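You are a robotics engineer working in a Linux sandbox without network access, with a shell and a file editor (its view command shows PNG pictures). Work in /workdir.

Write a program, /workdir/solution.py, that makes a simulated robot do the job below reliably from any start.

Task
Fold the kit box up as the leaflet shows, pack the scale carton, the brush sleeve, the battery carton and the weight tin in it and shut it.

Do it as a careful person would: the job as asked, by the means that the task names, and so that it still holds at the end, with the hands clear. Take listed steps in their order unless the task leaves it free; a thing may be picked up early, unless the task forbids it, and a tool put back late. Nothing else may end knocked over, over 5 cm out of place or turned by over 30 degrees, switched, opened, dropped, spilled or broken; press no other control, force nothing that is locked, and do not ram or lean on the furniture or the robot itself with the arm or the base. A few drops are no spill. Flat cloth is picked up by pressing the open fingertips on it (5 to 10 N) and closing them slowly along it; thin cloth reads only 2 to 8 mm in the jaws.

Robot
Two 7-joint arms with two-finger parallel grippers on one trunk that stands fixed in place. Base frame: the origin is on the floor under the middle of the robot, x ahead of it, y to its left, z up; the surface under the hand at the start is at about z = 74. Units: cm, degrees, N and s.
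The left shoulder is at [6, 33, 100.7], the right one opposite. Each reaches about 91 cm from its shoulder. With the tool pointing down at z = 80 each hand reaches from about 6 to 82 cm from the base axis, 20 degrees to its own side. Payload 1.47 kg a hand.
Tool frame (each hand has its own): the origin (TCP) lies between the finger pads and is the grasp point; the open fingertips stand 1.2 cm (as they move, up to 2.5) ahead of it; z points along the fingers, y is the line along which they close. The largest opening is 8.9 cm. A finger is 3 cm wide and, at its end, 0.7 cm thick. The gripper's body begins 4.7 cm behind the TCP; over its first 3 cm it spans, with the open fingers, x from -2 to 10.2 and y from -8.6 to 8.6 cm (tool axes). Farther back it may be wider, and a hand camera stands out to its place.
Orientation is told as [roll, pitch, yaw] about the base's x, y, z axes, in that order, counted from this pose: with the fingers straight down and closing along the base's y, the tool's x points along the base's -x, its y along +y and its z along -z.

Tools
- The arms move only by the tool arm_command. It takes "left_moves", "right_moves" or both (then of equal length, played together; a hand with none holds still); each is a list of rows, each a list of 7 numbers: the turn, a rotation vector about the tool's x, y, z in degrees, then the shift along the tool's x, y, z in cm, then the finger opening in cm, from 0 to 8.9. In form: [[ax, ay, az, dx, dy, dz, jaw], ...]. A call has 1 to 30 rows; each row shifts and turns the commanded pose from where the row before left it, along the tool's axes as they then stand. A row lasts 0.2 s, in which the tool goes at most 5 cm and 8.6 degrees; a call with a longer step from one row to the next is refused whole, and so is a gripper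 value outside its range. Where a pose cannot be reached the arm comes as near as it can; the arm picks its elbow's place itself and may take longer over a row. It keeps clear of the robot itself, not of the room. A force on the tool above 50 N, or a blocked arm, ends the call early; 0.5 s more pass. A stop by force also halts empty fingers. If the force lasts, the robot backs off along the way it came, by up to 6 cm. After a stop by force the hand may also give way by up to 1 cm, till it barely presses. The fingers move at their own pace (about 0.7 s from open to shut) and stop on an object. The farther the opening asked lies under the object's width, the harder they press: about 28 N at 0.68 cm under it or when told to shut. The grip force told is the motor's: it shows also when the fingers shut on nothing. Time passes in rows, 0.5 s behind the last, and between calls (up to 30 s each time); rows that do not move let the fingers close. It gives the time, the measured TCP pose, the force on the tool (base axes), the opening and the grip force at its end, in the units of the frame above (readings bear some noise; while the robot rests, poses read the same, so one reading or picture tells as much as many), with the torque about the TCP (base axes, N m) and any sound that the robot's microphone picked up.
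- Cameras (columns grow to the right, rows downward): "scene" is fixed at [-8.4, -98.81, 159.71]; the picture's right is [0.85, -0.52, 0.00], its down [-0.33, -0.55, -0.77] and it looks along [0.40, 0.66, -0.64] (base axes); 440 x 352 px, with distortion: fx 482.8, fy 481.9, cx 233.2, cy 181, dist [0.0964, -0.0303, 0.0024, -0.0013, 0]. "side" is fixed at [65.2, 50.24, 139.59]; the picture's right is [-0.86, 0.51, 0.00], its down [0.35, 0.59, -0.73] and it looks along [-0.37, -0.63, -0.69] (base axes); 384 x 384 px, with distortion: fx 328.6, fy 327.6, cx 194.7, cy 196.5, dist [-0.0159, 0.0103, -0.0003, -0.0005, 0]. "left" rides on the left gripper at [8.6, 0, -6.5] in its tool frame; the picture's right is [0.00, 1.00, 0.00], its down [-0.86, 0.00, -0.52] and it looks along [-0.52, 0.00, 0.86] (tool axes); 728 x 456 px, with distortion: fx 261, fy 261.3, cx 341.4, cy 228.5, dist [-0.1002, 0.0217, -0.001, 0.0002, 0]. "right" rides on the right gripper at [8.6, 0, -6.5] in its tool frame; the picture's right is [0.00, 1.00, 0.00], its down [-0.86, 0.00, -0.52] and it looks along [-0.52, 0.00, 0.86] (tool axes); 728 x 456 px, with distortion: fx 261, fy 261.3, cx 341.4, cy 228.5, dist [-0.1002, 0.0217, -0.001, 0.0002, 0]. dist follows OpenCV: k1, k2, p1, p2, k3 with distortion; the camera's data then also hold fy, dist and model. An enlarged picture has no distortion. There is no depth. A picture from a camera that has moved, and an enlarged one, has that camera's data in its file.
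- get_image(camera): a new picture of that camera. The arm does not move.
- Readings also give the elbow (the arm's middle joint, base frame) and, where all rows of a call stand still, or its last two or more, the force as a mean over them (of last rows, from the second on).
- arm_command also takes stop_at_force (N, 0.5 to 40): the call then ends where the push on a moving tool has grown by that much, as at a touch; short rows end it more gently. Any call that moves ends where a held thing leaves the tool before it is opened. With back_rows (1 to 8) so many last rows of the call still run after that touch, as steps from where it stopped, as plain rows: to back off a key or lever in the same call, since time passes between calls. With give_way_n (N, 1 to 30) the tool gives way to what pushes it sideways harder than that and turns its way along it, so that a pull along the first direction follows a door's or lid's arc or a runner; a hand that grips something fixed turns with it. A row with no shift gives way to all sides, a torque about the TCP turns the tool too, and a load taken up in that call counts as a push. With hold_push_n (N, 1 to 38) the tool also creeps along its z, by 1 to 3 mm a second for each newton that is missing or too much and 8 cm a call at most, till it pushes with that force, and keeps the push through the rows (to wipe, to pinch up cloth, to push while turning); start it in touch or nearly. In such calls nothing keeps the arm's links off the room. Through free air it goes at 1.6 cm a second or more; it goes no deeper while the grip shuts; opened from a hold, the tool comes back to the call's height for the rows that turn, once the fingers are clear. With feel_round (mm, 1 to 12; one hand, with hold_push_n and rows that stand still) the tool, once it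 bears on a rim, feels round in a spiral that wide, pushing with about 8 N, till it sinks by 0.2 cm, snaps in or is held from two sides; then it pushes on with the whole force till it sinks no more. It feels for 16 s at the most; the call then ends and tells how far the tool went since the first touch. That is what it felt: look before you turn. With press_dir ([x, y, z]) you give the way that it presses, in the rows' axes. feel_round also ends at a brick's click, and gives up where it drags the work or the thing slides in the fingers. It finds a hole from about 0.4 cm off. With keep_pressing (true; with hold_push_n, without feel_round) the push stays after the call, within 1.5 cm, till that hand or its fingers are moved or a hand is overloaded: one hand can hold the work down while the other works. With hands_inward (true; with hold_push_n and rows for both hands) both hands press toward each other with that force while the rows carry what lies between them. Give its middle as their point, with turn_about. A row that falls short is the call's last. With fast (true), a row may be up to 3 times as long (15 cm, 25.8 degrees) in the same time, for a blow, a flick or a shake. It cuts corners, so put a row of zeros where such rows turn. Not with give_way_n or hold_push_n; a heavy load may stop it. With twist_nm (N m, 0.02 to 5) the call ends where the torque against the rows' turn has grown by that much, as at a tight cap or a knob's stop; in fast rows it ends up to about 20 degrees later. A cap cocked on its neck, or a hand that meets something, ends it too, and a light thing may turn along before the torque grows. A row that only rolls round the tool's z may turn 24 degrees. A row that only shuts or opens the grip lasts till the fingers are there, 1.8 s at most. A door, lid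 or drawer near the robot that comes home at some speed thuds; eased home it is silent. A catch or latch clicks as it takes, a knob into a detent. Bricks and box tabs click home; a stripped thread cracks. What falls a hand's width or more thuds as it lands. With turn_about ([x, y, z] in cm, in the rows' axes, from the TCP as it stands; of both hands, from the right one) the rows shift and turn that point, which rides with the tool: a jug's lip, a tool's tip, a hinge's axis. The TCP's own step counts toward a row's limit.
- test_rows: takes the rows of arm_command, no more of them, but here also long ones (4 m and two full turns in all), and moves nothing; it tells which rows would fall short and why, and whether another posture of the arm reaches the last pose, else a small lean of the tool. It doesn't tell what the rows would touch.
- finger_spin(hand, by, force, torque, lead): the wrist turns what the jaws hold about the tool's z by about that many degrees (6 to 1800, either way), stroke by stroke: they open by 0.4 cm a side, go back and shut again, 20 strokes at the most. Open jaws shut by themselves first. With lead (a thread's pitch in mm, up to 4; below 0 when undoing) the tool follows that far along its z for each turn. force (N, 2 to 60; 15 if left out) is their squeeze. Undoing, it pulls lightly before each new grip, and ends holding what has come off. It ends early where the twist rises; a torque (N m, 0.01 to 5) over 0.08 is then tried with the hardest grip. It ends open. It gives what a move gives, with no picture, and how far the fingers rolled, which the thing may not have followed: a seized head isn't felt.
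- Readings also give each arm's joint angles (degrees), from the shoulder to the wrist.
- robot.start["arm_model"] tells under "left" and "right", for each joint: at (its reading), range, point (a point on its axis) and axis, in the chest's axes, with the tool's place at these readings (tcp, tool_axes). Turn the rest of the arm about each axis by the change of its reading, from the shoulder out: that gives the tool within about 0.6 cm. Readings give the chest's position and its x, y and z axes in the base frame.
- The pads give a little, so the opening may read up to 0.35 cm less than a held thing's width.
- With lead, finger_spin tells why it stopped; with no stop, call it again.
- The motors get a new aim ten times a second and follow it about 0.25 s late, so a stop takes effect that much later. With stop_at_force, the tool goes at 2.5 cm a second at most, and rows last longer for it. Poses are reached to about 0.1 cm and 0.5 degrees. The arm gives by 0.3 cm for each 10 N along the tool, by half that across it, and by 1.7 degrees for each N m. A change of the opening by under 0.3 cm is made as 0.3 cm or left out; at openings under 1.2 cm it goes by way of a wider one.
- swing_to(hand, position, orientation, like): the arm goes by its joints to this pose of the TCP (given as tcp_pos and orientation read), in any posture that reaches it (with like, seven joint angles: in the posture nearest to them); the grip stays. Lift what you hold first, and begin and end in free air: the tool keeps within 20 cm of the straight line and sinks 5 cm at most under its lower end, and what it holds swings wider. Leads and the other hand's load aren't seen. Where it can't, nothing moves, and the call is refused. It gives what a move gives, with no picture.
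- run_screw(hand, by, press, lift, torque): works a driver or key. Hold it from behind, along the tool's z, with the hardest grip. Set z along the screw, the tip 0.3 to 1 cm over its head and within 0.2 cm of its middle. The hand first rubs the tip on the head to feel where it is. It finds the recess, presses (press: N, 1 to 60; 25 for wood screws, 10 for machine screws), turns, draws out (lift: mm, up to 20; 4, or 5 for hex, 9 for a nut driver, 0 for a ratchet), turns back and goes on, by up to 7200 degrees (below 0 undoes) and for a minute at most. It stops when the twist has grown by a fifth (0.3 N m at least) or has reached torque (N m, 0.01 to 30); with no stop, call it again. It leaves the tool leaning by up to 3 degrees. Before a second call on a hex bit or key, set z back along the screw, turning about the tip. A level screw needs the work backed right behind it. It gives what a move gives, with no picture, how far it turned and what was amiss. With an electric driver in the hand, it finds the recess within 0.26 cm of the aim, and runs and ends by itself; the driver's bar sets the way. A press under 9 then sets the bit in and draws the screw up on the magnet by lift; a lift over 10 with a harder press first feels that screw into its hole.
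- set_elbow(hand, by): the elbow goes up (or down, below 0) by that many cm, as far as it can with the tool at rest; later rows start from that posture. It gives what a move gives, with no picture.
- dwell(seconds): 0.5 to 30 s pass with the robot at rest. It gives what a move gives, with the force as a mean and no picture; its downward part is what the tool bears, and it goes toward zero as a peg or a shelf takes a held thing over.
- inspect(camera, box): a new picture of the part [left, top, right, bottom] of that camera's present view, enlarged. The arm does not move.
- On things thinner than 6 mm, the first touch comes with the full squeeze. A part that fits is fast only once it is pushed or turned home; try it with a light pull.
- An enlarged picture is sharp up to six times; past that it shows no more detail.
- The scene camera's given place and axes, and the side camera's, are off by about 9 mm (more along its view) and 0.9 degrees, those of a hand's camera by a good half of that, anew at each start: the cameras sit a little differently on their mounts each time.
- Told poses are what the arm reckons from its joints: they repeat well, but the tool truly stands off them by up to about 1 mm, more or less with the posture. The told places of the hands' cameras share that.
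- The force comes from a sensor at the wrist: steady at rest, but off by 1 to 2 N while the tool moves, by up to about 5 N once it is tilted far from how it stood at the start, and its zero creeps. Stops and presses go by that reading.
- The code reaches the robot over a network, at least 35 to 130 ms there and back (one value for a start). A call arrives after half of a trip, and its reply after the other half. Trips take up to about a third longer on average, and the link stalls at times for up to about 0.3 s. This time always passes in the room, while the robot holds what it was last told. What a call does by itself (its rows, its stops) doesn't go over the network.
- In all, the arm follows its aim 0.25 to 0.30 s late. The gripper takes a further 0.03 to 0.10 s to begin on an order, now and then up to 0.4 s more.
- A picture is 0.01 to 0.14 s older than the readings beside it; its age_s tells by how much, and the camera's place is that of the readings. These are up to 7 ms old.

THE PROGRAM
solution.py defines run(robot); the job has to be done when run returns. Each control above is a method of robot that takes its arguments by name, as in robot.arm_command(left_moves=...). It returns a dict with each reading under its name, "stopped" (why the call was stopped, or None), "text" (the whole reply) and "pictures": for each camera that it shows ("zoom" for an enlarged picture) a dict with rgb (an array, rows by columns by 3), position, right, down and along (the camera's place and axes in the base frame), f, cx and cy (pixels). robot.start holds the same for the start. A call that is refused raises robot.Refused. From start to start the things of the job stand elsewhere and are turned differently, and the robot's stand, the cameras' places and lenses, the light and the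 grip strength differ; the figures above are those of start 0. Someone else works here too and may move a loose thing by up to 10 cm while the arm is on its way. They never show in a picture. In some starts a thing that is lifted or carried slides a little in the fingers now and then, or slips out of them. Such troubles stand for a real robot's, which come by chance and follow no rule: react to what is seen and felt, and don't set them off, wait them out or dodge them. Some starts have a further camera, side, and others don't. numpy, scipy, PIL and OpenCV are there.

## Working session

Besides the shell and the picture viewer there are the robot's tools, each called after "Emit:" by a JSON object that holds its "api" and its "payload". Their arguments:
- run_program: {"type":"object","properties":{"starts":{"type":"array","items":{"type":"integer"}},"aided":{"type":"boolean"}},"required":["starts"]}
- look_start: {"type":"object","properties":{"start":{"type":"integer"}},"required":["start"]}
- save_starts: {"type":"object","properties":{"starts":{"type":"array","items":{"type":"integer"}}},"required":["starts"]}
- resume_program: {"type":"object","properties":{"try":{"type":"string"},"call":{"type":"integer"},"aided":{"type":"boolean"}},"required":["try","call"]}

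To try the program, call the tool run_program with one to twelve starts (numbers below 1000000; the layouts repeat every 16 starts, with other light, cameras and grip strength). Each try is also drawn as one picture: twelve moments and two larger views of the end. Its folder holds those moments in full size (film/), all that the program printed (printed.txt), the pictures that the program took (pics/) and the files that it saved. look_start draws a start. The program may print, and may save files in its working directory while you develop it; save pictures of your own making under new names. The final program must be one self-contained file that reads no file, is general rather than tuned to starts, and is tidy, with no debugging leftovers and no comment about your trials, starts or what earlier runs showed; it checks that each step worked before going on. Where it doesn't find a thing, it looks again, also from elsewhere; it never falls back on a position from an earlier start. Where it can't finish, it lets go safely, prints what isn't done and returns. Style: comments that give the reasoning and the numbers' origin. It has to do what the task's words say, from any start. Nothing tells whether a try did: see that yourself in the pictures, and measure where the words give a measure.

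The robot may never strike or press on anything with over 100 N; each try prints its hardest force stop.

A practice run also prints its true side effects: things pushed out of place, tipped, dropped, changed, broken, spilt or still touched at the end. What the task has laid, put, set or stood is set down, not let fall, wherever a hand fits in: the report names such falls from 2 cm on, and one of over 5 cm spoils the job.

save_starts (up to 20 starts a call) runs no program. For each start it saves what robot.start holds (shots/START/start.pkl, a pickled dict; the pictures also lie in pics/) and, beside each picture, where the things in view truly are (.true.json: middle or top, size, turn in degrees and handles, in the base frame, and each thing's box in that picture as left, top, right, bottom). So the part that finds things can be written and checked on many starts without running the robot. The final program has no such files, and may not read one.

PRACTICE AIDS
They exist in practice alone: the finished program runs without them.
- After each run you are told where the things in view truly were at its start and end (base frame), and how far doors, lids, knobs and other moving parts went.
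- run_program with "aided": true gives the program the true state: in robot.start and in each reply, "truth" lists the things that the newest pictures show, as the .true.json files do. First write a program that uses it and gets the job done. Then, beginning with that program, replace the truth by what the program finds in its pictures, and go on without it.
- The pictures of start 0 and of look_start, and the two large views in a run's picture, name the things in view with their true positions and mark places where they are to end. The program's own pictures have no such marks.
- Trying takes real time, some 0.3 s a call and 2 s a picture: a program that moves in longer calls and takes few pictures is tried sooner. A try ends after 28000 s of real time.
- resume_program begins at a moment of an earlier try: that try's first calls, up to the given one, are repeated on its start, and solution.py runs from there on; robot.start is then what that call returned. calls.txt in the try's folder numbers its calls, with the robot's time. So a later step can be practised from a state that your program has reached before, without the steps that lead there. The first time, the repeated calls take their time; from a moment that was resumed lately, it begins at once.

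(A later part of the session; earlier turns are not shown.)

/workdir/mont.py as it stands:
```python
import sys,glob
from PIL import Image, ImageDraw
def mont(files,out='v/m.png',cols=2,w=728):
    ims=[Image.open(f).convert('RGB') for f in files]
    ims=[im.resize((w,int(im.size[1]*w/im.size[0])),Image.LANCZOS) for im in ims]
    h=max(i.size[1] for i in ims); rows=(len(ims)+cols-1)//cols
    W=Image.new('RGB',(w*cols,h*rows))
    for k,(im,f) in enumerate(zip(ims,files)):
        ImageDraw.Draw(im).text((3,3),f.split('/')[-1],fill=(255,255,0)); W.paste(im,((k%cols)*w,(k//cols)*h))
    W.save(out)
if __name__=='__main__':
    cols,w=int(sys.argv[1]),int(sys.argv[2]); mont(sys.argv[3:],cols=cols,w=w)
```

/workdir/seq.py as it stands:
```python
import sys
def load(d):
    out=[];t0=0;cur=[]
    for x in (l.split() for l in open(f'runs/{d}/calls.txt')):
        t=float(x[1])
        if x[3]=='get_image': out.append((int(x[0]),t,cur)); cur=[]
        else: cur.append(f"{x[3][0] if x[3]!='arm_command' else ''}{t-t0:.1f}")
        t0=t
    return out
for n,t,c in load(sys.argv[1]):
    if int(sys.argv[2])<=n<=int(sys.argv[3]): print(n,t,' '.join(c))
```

Emit:
{"api": "run_program", "payload": {"starts": [350,344,366,360]}}

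```text
start 350: the program ran to its end; ended at 1208 s after 610 calls; force stops 0; side effects: none; picture: runs/093_start350/film.png
truly, at the start (base frame, cm): kit box middle [38.4, -25.4, 74.1], turned 172.0 degrees; scale carton middle [40.5, 9.7, 75.9], turned 77.0 degrees; kit box inside top [38.4, -25.6, 74.3], turned 172.0 degrees; brush sleeve middle [48.3, 7.9, 75.7], turned 77.0 degrees; battery carton middle [53.9, 5.5, 75.7], turned 77.0 degrees; weight tin middle [60.6, 6.0, 75.8], turned 77.0 degrees; kit box back wall middle [37.1, -35.6, 74.1], turned to -0.0 degrees (shut 90.0, open 0.0); kit box front wall middle [39.8, -15.2, 74.1], turned to -0.0 degrees (shut 90.0, open 0.0); kit box left side middle [50.7, -27.0, 74.1], turned to 0.0 degrees (shut 90.0, open 0.0); kit box right side middle [26.2, -23.8, 74.1], turned to -0.0 degrees (shut 90.0, open 0.0); kit box wall top middle [40.2, -12.2, 74.1], turned to -0.0 degrees (shut 90.0, open 0.0); kit box left back ear middle [49.3, -37.2, 74.1], turned to 0.0 degrees (shut 90.0, open 0.0); kit box left front ear middle [52.0, -16.9, 74.1], turned to -0.0 degrees (shut 90.0, open 0.0); kit box right back ear middle [24.9, -34.0, 74.1], turned to 0.0 degrees (shut 90.0, open 0.0); kit box right front ear middle [27.6, -13.6, 74.1], turned to -0.0 degrees (shut 90.0, open 0.0); kit box inner wall middle [40.6, -9.3, 74.1], turned to -0.0 degrees (shut 90.0, open 0.0)
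truly, at the end (base frame, cm): kit box middle [44.7, -13.5, 74.1], turned 176.0 degrees; scale carton middle [41.0, -13.5, 75.3], turned 87.0 degrees; kit box inside top [44.7, -13.7, 74.3], turned 176.0 degrees; brush sleeve middle [46.8, -13.8, 75.1], turned 86.0 degrees; battery carton middle [50.2, -17.3, 75.1], turned -3.0 degrees; kit box right back ear middle [37.5, -20.4, 76.8], turned to 89.5 degrees (shut 90.0, open 0.0); kit box back wall middle [44.2, -21.3, 76.8], turned to 87.6 degrees (shut 90.0, open 0.0); kit box lid middle [44.6, -14.2, 79.5], turned to 92.3 degrees (shut 90.0, open 0.0); kit box right lid wing middle [35.5, -13.3, 77.4], turned to 91.5 degrees (shut 90.0, open 0.0); kit box left back ear middle [50.9, -21.3, 76.8], turned to 89.5 degrees (shut 90.0, open 0.0); kit box right side middle [35.0, -12.9, 76.8], turned to 89.4 degrees (shut 90.0, open 0.0); kit box left lid wing middle [53.8, -14.5, 77.4], turned to 89.8 degrees (shut 90.0, open 0.0); kit box wall top middle [45.2, -6.2, 79.4], turned to 90.8 degrees (shut 90.0, open 0.0); kit box left side middle [54.3, -14.1, 76.8], turned to 89.4 degrees (shut 90.0, open 0.0); kit box lid flap middle [45.1, -7.0, 77.3], turned to 87.4 degrees (shut 90.0, open 0.0); kit box right front ear middle [38.4, -5.7, 76.8], turned to 89.6 degrees (shut 90.0, open 0.0)
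truly, parts that move: kit box back wall turns from 90 (shut) to 0 (open) degrees: -0 at the start, -0.6 to 89.8 on the way, 87.6 at the end; kit box front wall turns from 90 (shut) to 0 (open) degrees: -0 at the start, -0 to 90.5 on the way, 89.5 at the end; kit box left side turns from 90 (shut) to 0 (open) degrees: 0 at the start, 0 to 140.5 on the way, 89.4 at the end; kit box right side turns from 90 (shut) to 0 (open) degrees: -0 at the start, -0 to 145.4 on the way, 89.4 at the end; kit box wall top turns from 90 (shut) to 0 (open) degrees: -0 at the start, -0 to 92.3 on the way, 90.8 at the end; kit box left back ear turns from 90 (shut) to 0 (open) degrees: 0 at the start, -12.2 to 143.5 on the way, 89.5 at the end; kit box left front ear turns from 90 (shut) to 0 (open) degrees: -0 at the start, -12.2 to 138.6 on the way, 89.6 at the end; kit box right back ear turns from 90 (shut) to 0 (open) degrees: 0 at the start, -25.5 to 145.4 on the way, 89.5 at the end
The box is folded, packed and shut.

start 344: the program ran to its end; ended at 1182 s after 619 calls; force stops 0; side effects: none; picture: runs/093_start344/film.png
truly, at the start (base frame, cm): kit box middle [43.6, -17.0, 74.2], turned -175.0 degrees; scale carton middle [50.5, 17.6, 75.9], turned -88.0 degrees; kit box inside top [43.6, -17.2, 74.3], turned -175.0 degrees; brush sleeve middle [42.5, 17.3, 75.7], turned -88.0 degrees; battery carton middle [36.5, 18.0, 75.7], turned -88.0 degrees; weight tin middle [30.0, 15.8, 75.8], turned -88.0 degrees; kit box back wall middle [44.5, -27.3, 74.2], turned to 0.0 degrees (shut 90.0, open 0.0); kit box right side middle [31.3, -18.1, 74.2], turned to -0.0 degrees (shut 90.0, open 0.0); kit box front wall middle [42.7, -6.7, 74.1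], turned to -0.0 degrees (shut 90.0, open 0.0); goods board middle [40.5, 17.2, 74.4], turned -88.0 degrees; kit box left side middle [55.9, -15.9, 74.2], turned to -0.0 degrees (shut 90.0, open 0.0); kit box right back ear middle [32.3, -28.3, 74.1], turned to 0.0 degrees (shut 90.0, open 0.0); kit box wall top middle [42.4, -3.7, 74.1], turned to 0.0 degrees (shut 90.0, open 0.0); kit box right front ear middle [30.4, -7.9, 74.2], turned to -0.0 degrees (shut 90.0, open 0.0); kit box left back ear middle [56.8, -26.1, 74.1], turned to 0.0 degrees (shut 90.0, open 0.0); kit box inner wall middle [42.2, -0.8, 74.1], turned to 0.0 degrees (shut 90.0, open 0.0)
truly, at the end (base frame, cm): kit box middle [41.1, -3.3, 74.1], turned -177.0 degrees; scale carton middle [37.4, -3.6, 75.3], turned -87.0 degrees; kit box inside top [41.1, -3.5, 74.3], turned -177.0 degrees; brush sleeve middle [43.0, -3.4, 75.1], turned -86.0 degrees; battery carton middle [47.3, -6.1, 75.1], turned -177.0 degrees; weight tin middle [46.7, -1.1, 75.2], turned -173.0 degrees; goods board middle [40.5, 17.2, 74.4], turned -88.0 degrees; kit box right back ear middle [34.8, -11.0, 76.8], turned to 89.5 degrees (shut 90.0, open 0.0); kit box back wall middle [41.6, -11.1, 76.8], turned to 87.6 degrees (shut 90.0, open 0.0); kit box left back ear middle [48.3, -10.2, 76.8], turned to 89.5 degrees (shut 90.0, open 0.0); kit box lid middle [41.2, -4.0, 79.5], turned to 92.2 degrees (shut 90.0, open 0.0); kit box wall top middle [40.7, 4.0, 79.4], turned to 91.5 degrees (shut 90.0, open 0.0); kit box front wall middle [40.7, 4.4, 76.8], turned to 89.5 degrees (shut 90.0, open 0.0); kit box right lid wing middle [32.0, -4.2, 77.4], turned to 91.5 degrees (shut 90.0, open 0.0); kit box lid flap middle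 [40.7, 3.2, 77.3], turned to 87.5 degrees (shut 90.0, open 0.0); kit box inner wall middle [40.7, 3.6, 76.8], turned to 87.7 degrees (shut 90.0, open 0.0)
truly, parts that move: kit box back wall turns from 90 (shut) to 0 (open) degrees: 0 at the start, -0.3 to 89.9 on the way, 87.6 at the end; kit box right side turns from 90 (shut) to 0 (open) degrees: -0 at the start, -0 to 142.5 on the way, 89.5 at the end; kit box front wall turns from 90 (shut) to 0 (open) degrees: -0 at the start, -0 to 90.6 on the way, 89.5 at the end; kit box left side turns from 90 (shut) to 0 (open) degrees: -0 at the start, -0 to 140.7 on the way, 89.5 at the end; kit box right back ear turns from 90 (shut) to 0 (open) degrees: 0 at the start, -17.8 to 146.6 on the way, 89.5 at the end; kit box wall top turns from 90 (shut) to 0 (open) degrees: 0 at the start, 0 to 93.2 on the way, 91.5 at the end; kit box right front ear turns from 90 (shut) to 0 (open) degrees: -0 at the start, -17.8 to 139.3 on the way, 89.6 at the end; kit box left back ear turns from 90 (shut) to 0 (open) degrees: 0 at the start, -12.6 to 145.7 on the way, 89.5 at the end
The box is folded, packed and shut.

start 366: the program ran to its end; ended at 1225 s after 609 calls; force stops 0; side effects: none; picture: runs/093_start366/film.png
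truly, at the start (base frame, cm): kit box middle [38.4, -25.4, 74.1], turned 172.0 degrees; scale carton middle [40.5, 9.7, 75.9], turned 77.0 degrees; kit box inside top [38.4, -25.6, 74.3], turned 172.0 degrees; brush sleeve middle [48.3, 7.9, 75.7], turned 77.0 degrees; battery carton middle [53.9, 5.5, 75.7], turned 77.0 degrees; weight tin middle [60.6, 6.0, 75.8], turned 77.0 degrees; kit box left back ear middle [49.3, -37.2, 74.1], turned to 0.0 degrees (shut 90.0, open 0.0); kit box left side middle [50.7, -27.0, 74.1], turned to 0.0 degrees (shut 90.0, open 0.0); goods board middle [50.2, 7.4, 74.4], turned 77.0 degrees; kit box left lid wing middle [46.9, -47.2, 74.1], turned to 0.0 degrees (shut 90.0, open 0.0); kit box back wall middle [37.1, -35.6, 74.1], turned to -0.0 degrees (shut 90.0, open 0.0); kit box left front ear middle [52.0, -16.9, 74.1], turned to -0.0 degrees (shut 90.0, open 0.0); kit box lid middle [35.8, -45.4, 74.1], turned to -0.0 degrees (shut 90.0, open 0.0); kit box front wall middle [39.8, -15.2, 74.1], turned to -0.0 degrees (shut 90.0, open 0.0); leaflet middle [77.7, -20.0, 87.3], turned -90.0 degrees; kit box wall top middle [40.2, -12.2, 74.1], turned to -0.0 degrees (shut 90.0, open 0.0)
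truly, at the end (base frame, cm): kit box middle [44.4, -13.3, 74.1], turned 177.0 degrees; scale carton middle [40.8, -13.3, 75.3], turned 87.0 degrees; kit box inside top [44.4, -13.5, 74.3], turned 177.0 degrees; brush sleeve middle [46.5, -13.7, 75.1], turned 87.0 degrees; battery carton middle [50.1, -17.0, 75.1], turned -4.0 degrees; weight tin middle [50.5, -11.9, 75.2], turned -16.0 degrees; kit box right back ear middle [37.3, -20.3, 76.8], turned to 89.6 degrees (shut 90.0, open 0.0); kit box back wall middle [44.0, -21.0, 76.8], turned to 89.5 degrees (shut 90.0, open 0.0); kit box lid middle [44.4, -13.9, 79.2], turned to 92.6 degrees (shut 90.0, open 0.0); kit box left back ear middle [50.7, -21.0, 76.8], turned to 89.6 degrees (shut 90.0, open 0.0); kit box right lid wing middle [35.2, -13.1, 77.1], turned to 90.8 degrees (shut 90.0, open 0.0); kit box right side middle [34.7, -12.8, 76.8], turned to 89.5 degrees (shut 90.0, open 0.0); kit box wall top middle [44.8, -6.0, 79.4], turned to 90.6 degrees (shut 90.0, open 0.0); kit box left lid wing middle [53.6, -14.1, 77.1], turned to 89.5 degrees (shut 90.0, open 0.0); kit box left side middle [54.1, -13.9, 76.8], turned to 89.5 degrees (shut 90.0, open 0.0); kit box right front ear middle [38.1, -5.6, 76.8], turned to 89.6 degrees (shut 90.0, open 0.0)
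truly, parts that move: kit box left back ear turns from 90 (shut) to 0 (open) degrees: 0 at the start, -11.2 to 144.8 on the way, 89.6 at the end; kit box left side turns from 90 (shut) to 0 (open) degrees: 0 at the start, 0 to 140 on the way, 89.5 at the end; kit box left lid wing turns from 90 (shut) to 0 (open) degrees: 0 at the start, 0 to 150.1 on the way, 89.5 at the end; kit box back wall turns from 90 (shut) to 0 (open) degrees: -0 at the start, -0.2 to 89.7 on the way, 89.5 at the end; kit box left front ear turns from 90 (shut) to 0 (open) degrees: -0 at the start, -11.2 to 139.8 on the way, 89.6 at the end; kit box lid turns from 90 (shut) to 0 (open) degrees: -0 at the start, -0.4 to 92.6 on the way, 92.6 at the end; kit box front wall turns from 90 (shut) to 0 (open) degrees: -0 at the start, -0 to 90.5 on the way, 89.5 at the end; kit box wall top turns from 90 (shut) to 0 (open) degrees: -0 at the start, -0 to 92.3 on the way, 90.6 at the end
The box is folded, packed and shut.

start 360: the program ran to its end; ended at 1234 s after 620 calls; force stops 1, the hardest at 50 N; side effects: none; picture: runs/093_start360/film.png
truly, at the start (base frame, cm): kit box middle [43.6, -17.0, 74.2], turned -175.0 degrees; scale carton middle [50.5, 17.6, 75.9], turned -88.0 degrees; kit box inside top [43.6, -17.2, 74.3], turned -175.0 degrees; brush sleeve middle [42.5, 17.3, 75.7], turned -88.0 degrees; battery carton middle [36.5, 18.0, 75.7], turned -88.0 degrees; weight tin middle [30.0, 15.8, 75.8], turned -88.0 degrees; kit box front wall middle [42.7, -6.7, 74.1], turned to -0.0 degrees (shut 90.0, open 0.0); kit box wall top middle [42.4, -3.7, 74.1], turned to 0.0 degrees (shut 90.0, open 0.0); kit box left side middle [55.9, -15.9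, 74.2], turned to -0.0 degrees (shut 90.0, open 0.0); kit box inner wall middle [42.2, -0.8, 74.1], turned to 0.0 degrees (shut 90.0, open 0.0); kit box left front ear middle [54.9, -5.7, 74.2], turned to -0.0 degrees (shut 90.0, open 0.0); leaflet middle [69.9, -14.3, 87.3], turned -94.0 degrees; kit box right side middle [31.3, -18.1, 74.2], turned to -0.0 degrees (shut 90.0, open 0.0); goods board middle [40.5, 17.2, 74.4], turned -88.0 degrees; kit box back wall middle [44.5, -27.3, 74.2], turned to 0.0 degrees (shut 90.0, open 0.0); kit box right front ear middle [30.4, -7.9, 74.2], turned to -0.0 degrees (shut 90.0, open 0.0)
truly, at the end (base frame, cm): kit box middle [40.9, -2.8, 74.1], turned -178.0 degrees; scale carton middle [37.1, -3.0, 75.3], turned -89.0 degrees; kit box inside top [40.9, -3.0, 74.3], turned -178.0 degrees; brush sleeve middle [42.8, -2.9, 75.1], turned -88.0 degrees; battery carton middle [46.9, -6.0, 75.1], turned -179.0 degrees; weight tin middle [46.6, -0.9, 75.2], turned -176.0 degrees; goods board middle [40.5, 17.2, 74.4], turned -88.0 degrees; kit box back wall middle [41.1, -10.6, 76.8], turned to 87.6 degrees (shut 90.0, open 0.0); kit box right back ear middle [34.3, -10.4, 76.8], turned to 89.5 degrees (shut 90.0, open 0.0); kit box left back ear middle [47.8, -10.0, 76.8], turned to 89.5 degrees (shut 90.0, open 0.0); kit box wall top middle [40.7, 4.5, 79.4], turned to 91.6 degrees (shut 90.0, open 0.0); kit box lid middle [40.9, -3.5, 79.4], turned to 92.8 degrees (shut 90.0, open 0.0); kit box front wall middle [40.7, 4.8, 76.8], turned to 89.5 degrees (shut 90.0, open 0.0); kit box inner wall middle [40.7, 4.1, 76.8], turned to 87.6 degrees (shut 90.0, open 0.0); kit box right front ear middle [33.9, 4.3, 76.8], turned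 to 89.6 degrees (shut 90.0, open 0.0); kit box lid flap middle [40.7, 3.7, 77.1], turned to 87.0 degrees (shut 90.0, open 0.0)
truly, parts that move: kit box front wall turns from 90 (shut) to 0 (open) degrees: -0 at the start, -0 to 90.6 on the way, 89.5 at the end; kit box wall top turns from 90 (shut) to 0 (open) degrees: 0 at the start, 0 to 93.2 on the way, 91.6 at the end; kit box left side turns from 90 (shut) to 0 (open) degrees: -0 at the start, -0 to 140 on the way, 89.5 at the end; kit box inner wall turns from 90 (shut) to 0 (open) degrees: 0 at the start, -2.6 to 121.6 on the way, 87.6 at the end; kit box left front ear turns from 90 (shut) to 0 (open) degrees: -0 at the start, -11.1 to 139 on the way, 89.6 at the end; kit box right side turns from 90 (shut) to 0 (open) degrees: -0 at the start, -0 to 145.3 on the way, 89.5 at the end; kit box back wall turns from 90 (shut) to 0 (open) degrees: 0 at the start, -1 to 89.5 on the way, 87.6 at the end; kit box right front ear turns from 90 (shut) to 0 (open) degrees: -0 at the start, -25.5 to 139.8 on the way, 89.6 at the end
The box is folded, packed and shut.
```

```bash
cd /workdir; python3 seq.py 093_start360 50 470 > v/a.txt; python3 seq.py 093_start344 50 470 > v/b.txt; paste -d'\n' v/a.txt /dev/null | grep . | cut -c1-150; python3 mont.py 3 520 $(ls runs/093_start350/pics/*_left.png | tail -3)
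```

```text
52 79.3 3.5 0.8 3.1 0.8
60 98.0 6.1 0.8 4.0 2.6 1.5 2.8 0.8
63 101.9 3.0 0.8
75 123.6 3.3 0.8 1.0 1.5 3.7 3.8 2.7 1.4 0.8 1.6 0.9
87 147.1 2.9 0.9 1.1 1.4 2.4 5.3 4.2 1.8 0.9 1.7 0.9
99 180.1 2.9 0.8 3.5 3.8 3.0 d12.6 1.8 1.3 1.0 1.4 0.9
102 183.8 2.8 0.8
117 210.0 3.3 0.8 1.0 1.4 3.3 1.2 2.6 1.4 3.4 2.7 1.6 0.8 1.8 0.8
129 235.1 3.8 1.6 1.0 1.4 2.5 5.2 4.2 1.9 0.8 1.8 0.8
141 268.3 3.0 0.8 3.4 3.8 3.1 d12.5 1.9 1.2 1.0 1.6 0.8
144 271.9 2.7 0.8
154 300.1 2.6 0.9 4.2 6.6 d8.7 2.0 1.0 1.3 0.8
157 303.9 2.9 0.9
167 332.1 2.4 0.8 4.7 6.5 d8.6 2.0 1.0 1.3 0.8
175 348.3 2.9 0.8 1.2 6.5 0.8 3.1 0.8
187 371.9 3.6 0.8 4.0 2.6 1.4 1.9 0.8 1.6 s3.0 3.0 0.8
197 401.8 3.8 1.6 4.2 6.4 d8.6 2.0 1.0 1.4 0.9
200 405.9 3.2 0.8
210 433.9 2.6 0.9 4.2 6.2 d8.6 2.2 1.2 1.2 0.8
213 439.8 5.0 0.8
225 461.4 2.9 0.8 1.0 1.4 3.8 4.2 2.9 1.4 0.8 1.4 0.9
237 488.9 2.7 0.9 1.0 1.4 2.5 6.6 6.6 2.8 0.9 1.2 0.8
254 530.1 3.0 s2.4 s2.6 1.3 1.4 1.8 1.0 5.7 d8.5 3.7 d3.6 1.4 1.4 1.0 1.5 0.8
290 601.3 3.4 0.8 2.7 3.6 4.9 3.0 1.6 d5.6 1.3 0.8 1.2 1.7 s1.7 s2.6 1.0 2.8 1.4 1.4 1.5 1.4 1.4 0.9 1.3 3.4 1.6 1.0 3.3 1.2 1.2 1.6 0.8 1.4 s3.6 3.0 
302 627.0 4.9 0.8 4.0 2.6 1.4 d4.6 1.2 0.9 1.2 3.2 0.9
310 643.4 3.3 1.0 3.9 2.7 1.4 2.4 1.6
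322 663.0 2.4 0.8 1.0 1.4 3.8 3.2 2.3 1.2 0.8 1.8 0.8
334 684.0 2.4 0.8 1.0 1.4 2.6 4.4 3.4 1.6 0.9 1.6 0.8
346 717.1 2.6 0.8 3.4 3.8 3.3 d12.6 2.0 1.2 1.1 1.4 0.8
349 720.3 2.3 0.8
361 741.2 2.8 0.8 1.1 1.4 3.2 3.3 2.2 1.2 0.8 2.4 1.6
373 763.2 2.7 0.8 1.2 1.4 2.7 4.4 3.5 1.6 0.9 1.7 1.0
385 796.5 2.7 0.9 3.4 3.8 3.3 d12.6 2.0 1.2 1.0 1.5 0.8
388 801.6 4.2 0.8
400 821.0 2.2 0.8 1.0 1.4 3.8 3.4 2.3 1.2 0.8 1.6 0.8
412 841.8 2.2 0.9 1.0 1.4 2.5 4.4 3.6 1.6 0.9 1.4 0.8
424 872.5 2.1 0.9 3.4 3.8 2.1 d12.6 1.4 1.2 1.1 1.2 0.8
432 881.9 2.5 0.8 1.2 0.8 1.3 1.8 0.8
440 899.3 4.7 0.8 4.0 2.6 1.4 2.2 1.6
461 948.3 3.0 0.8 1.2 1.0 1.3 4.2 d3.6 2.0 1.3 1.0 2.2 0.8 1.6 6.8 1.8 d10.6 2.5 1.0 1.4 0.8
469 959.8 4.2 0.8 1.2 1.0 1.2 2.2 0.8
```

View /workdir/v/m.png

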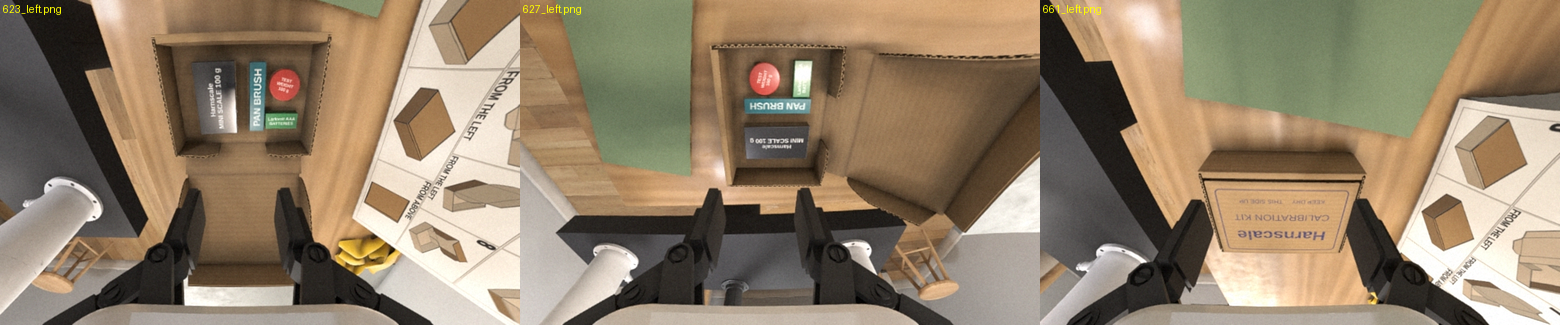

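```bash
cd /workdir && md5sum solution.py final_093.py
```

```text
894bb9573ba1ffb7008a06ee3467c34f  solution.py
894bb9573ba1ffb7008a06ee3467c34f  final_093.py
```

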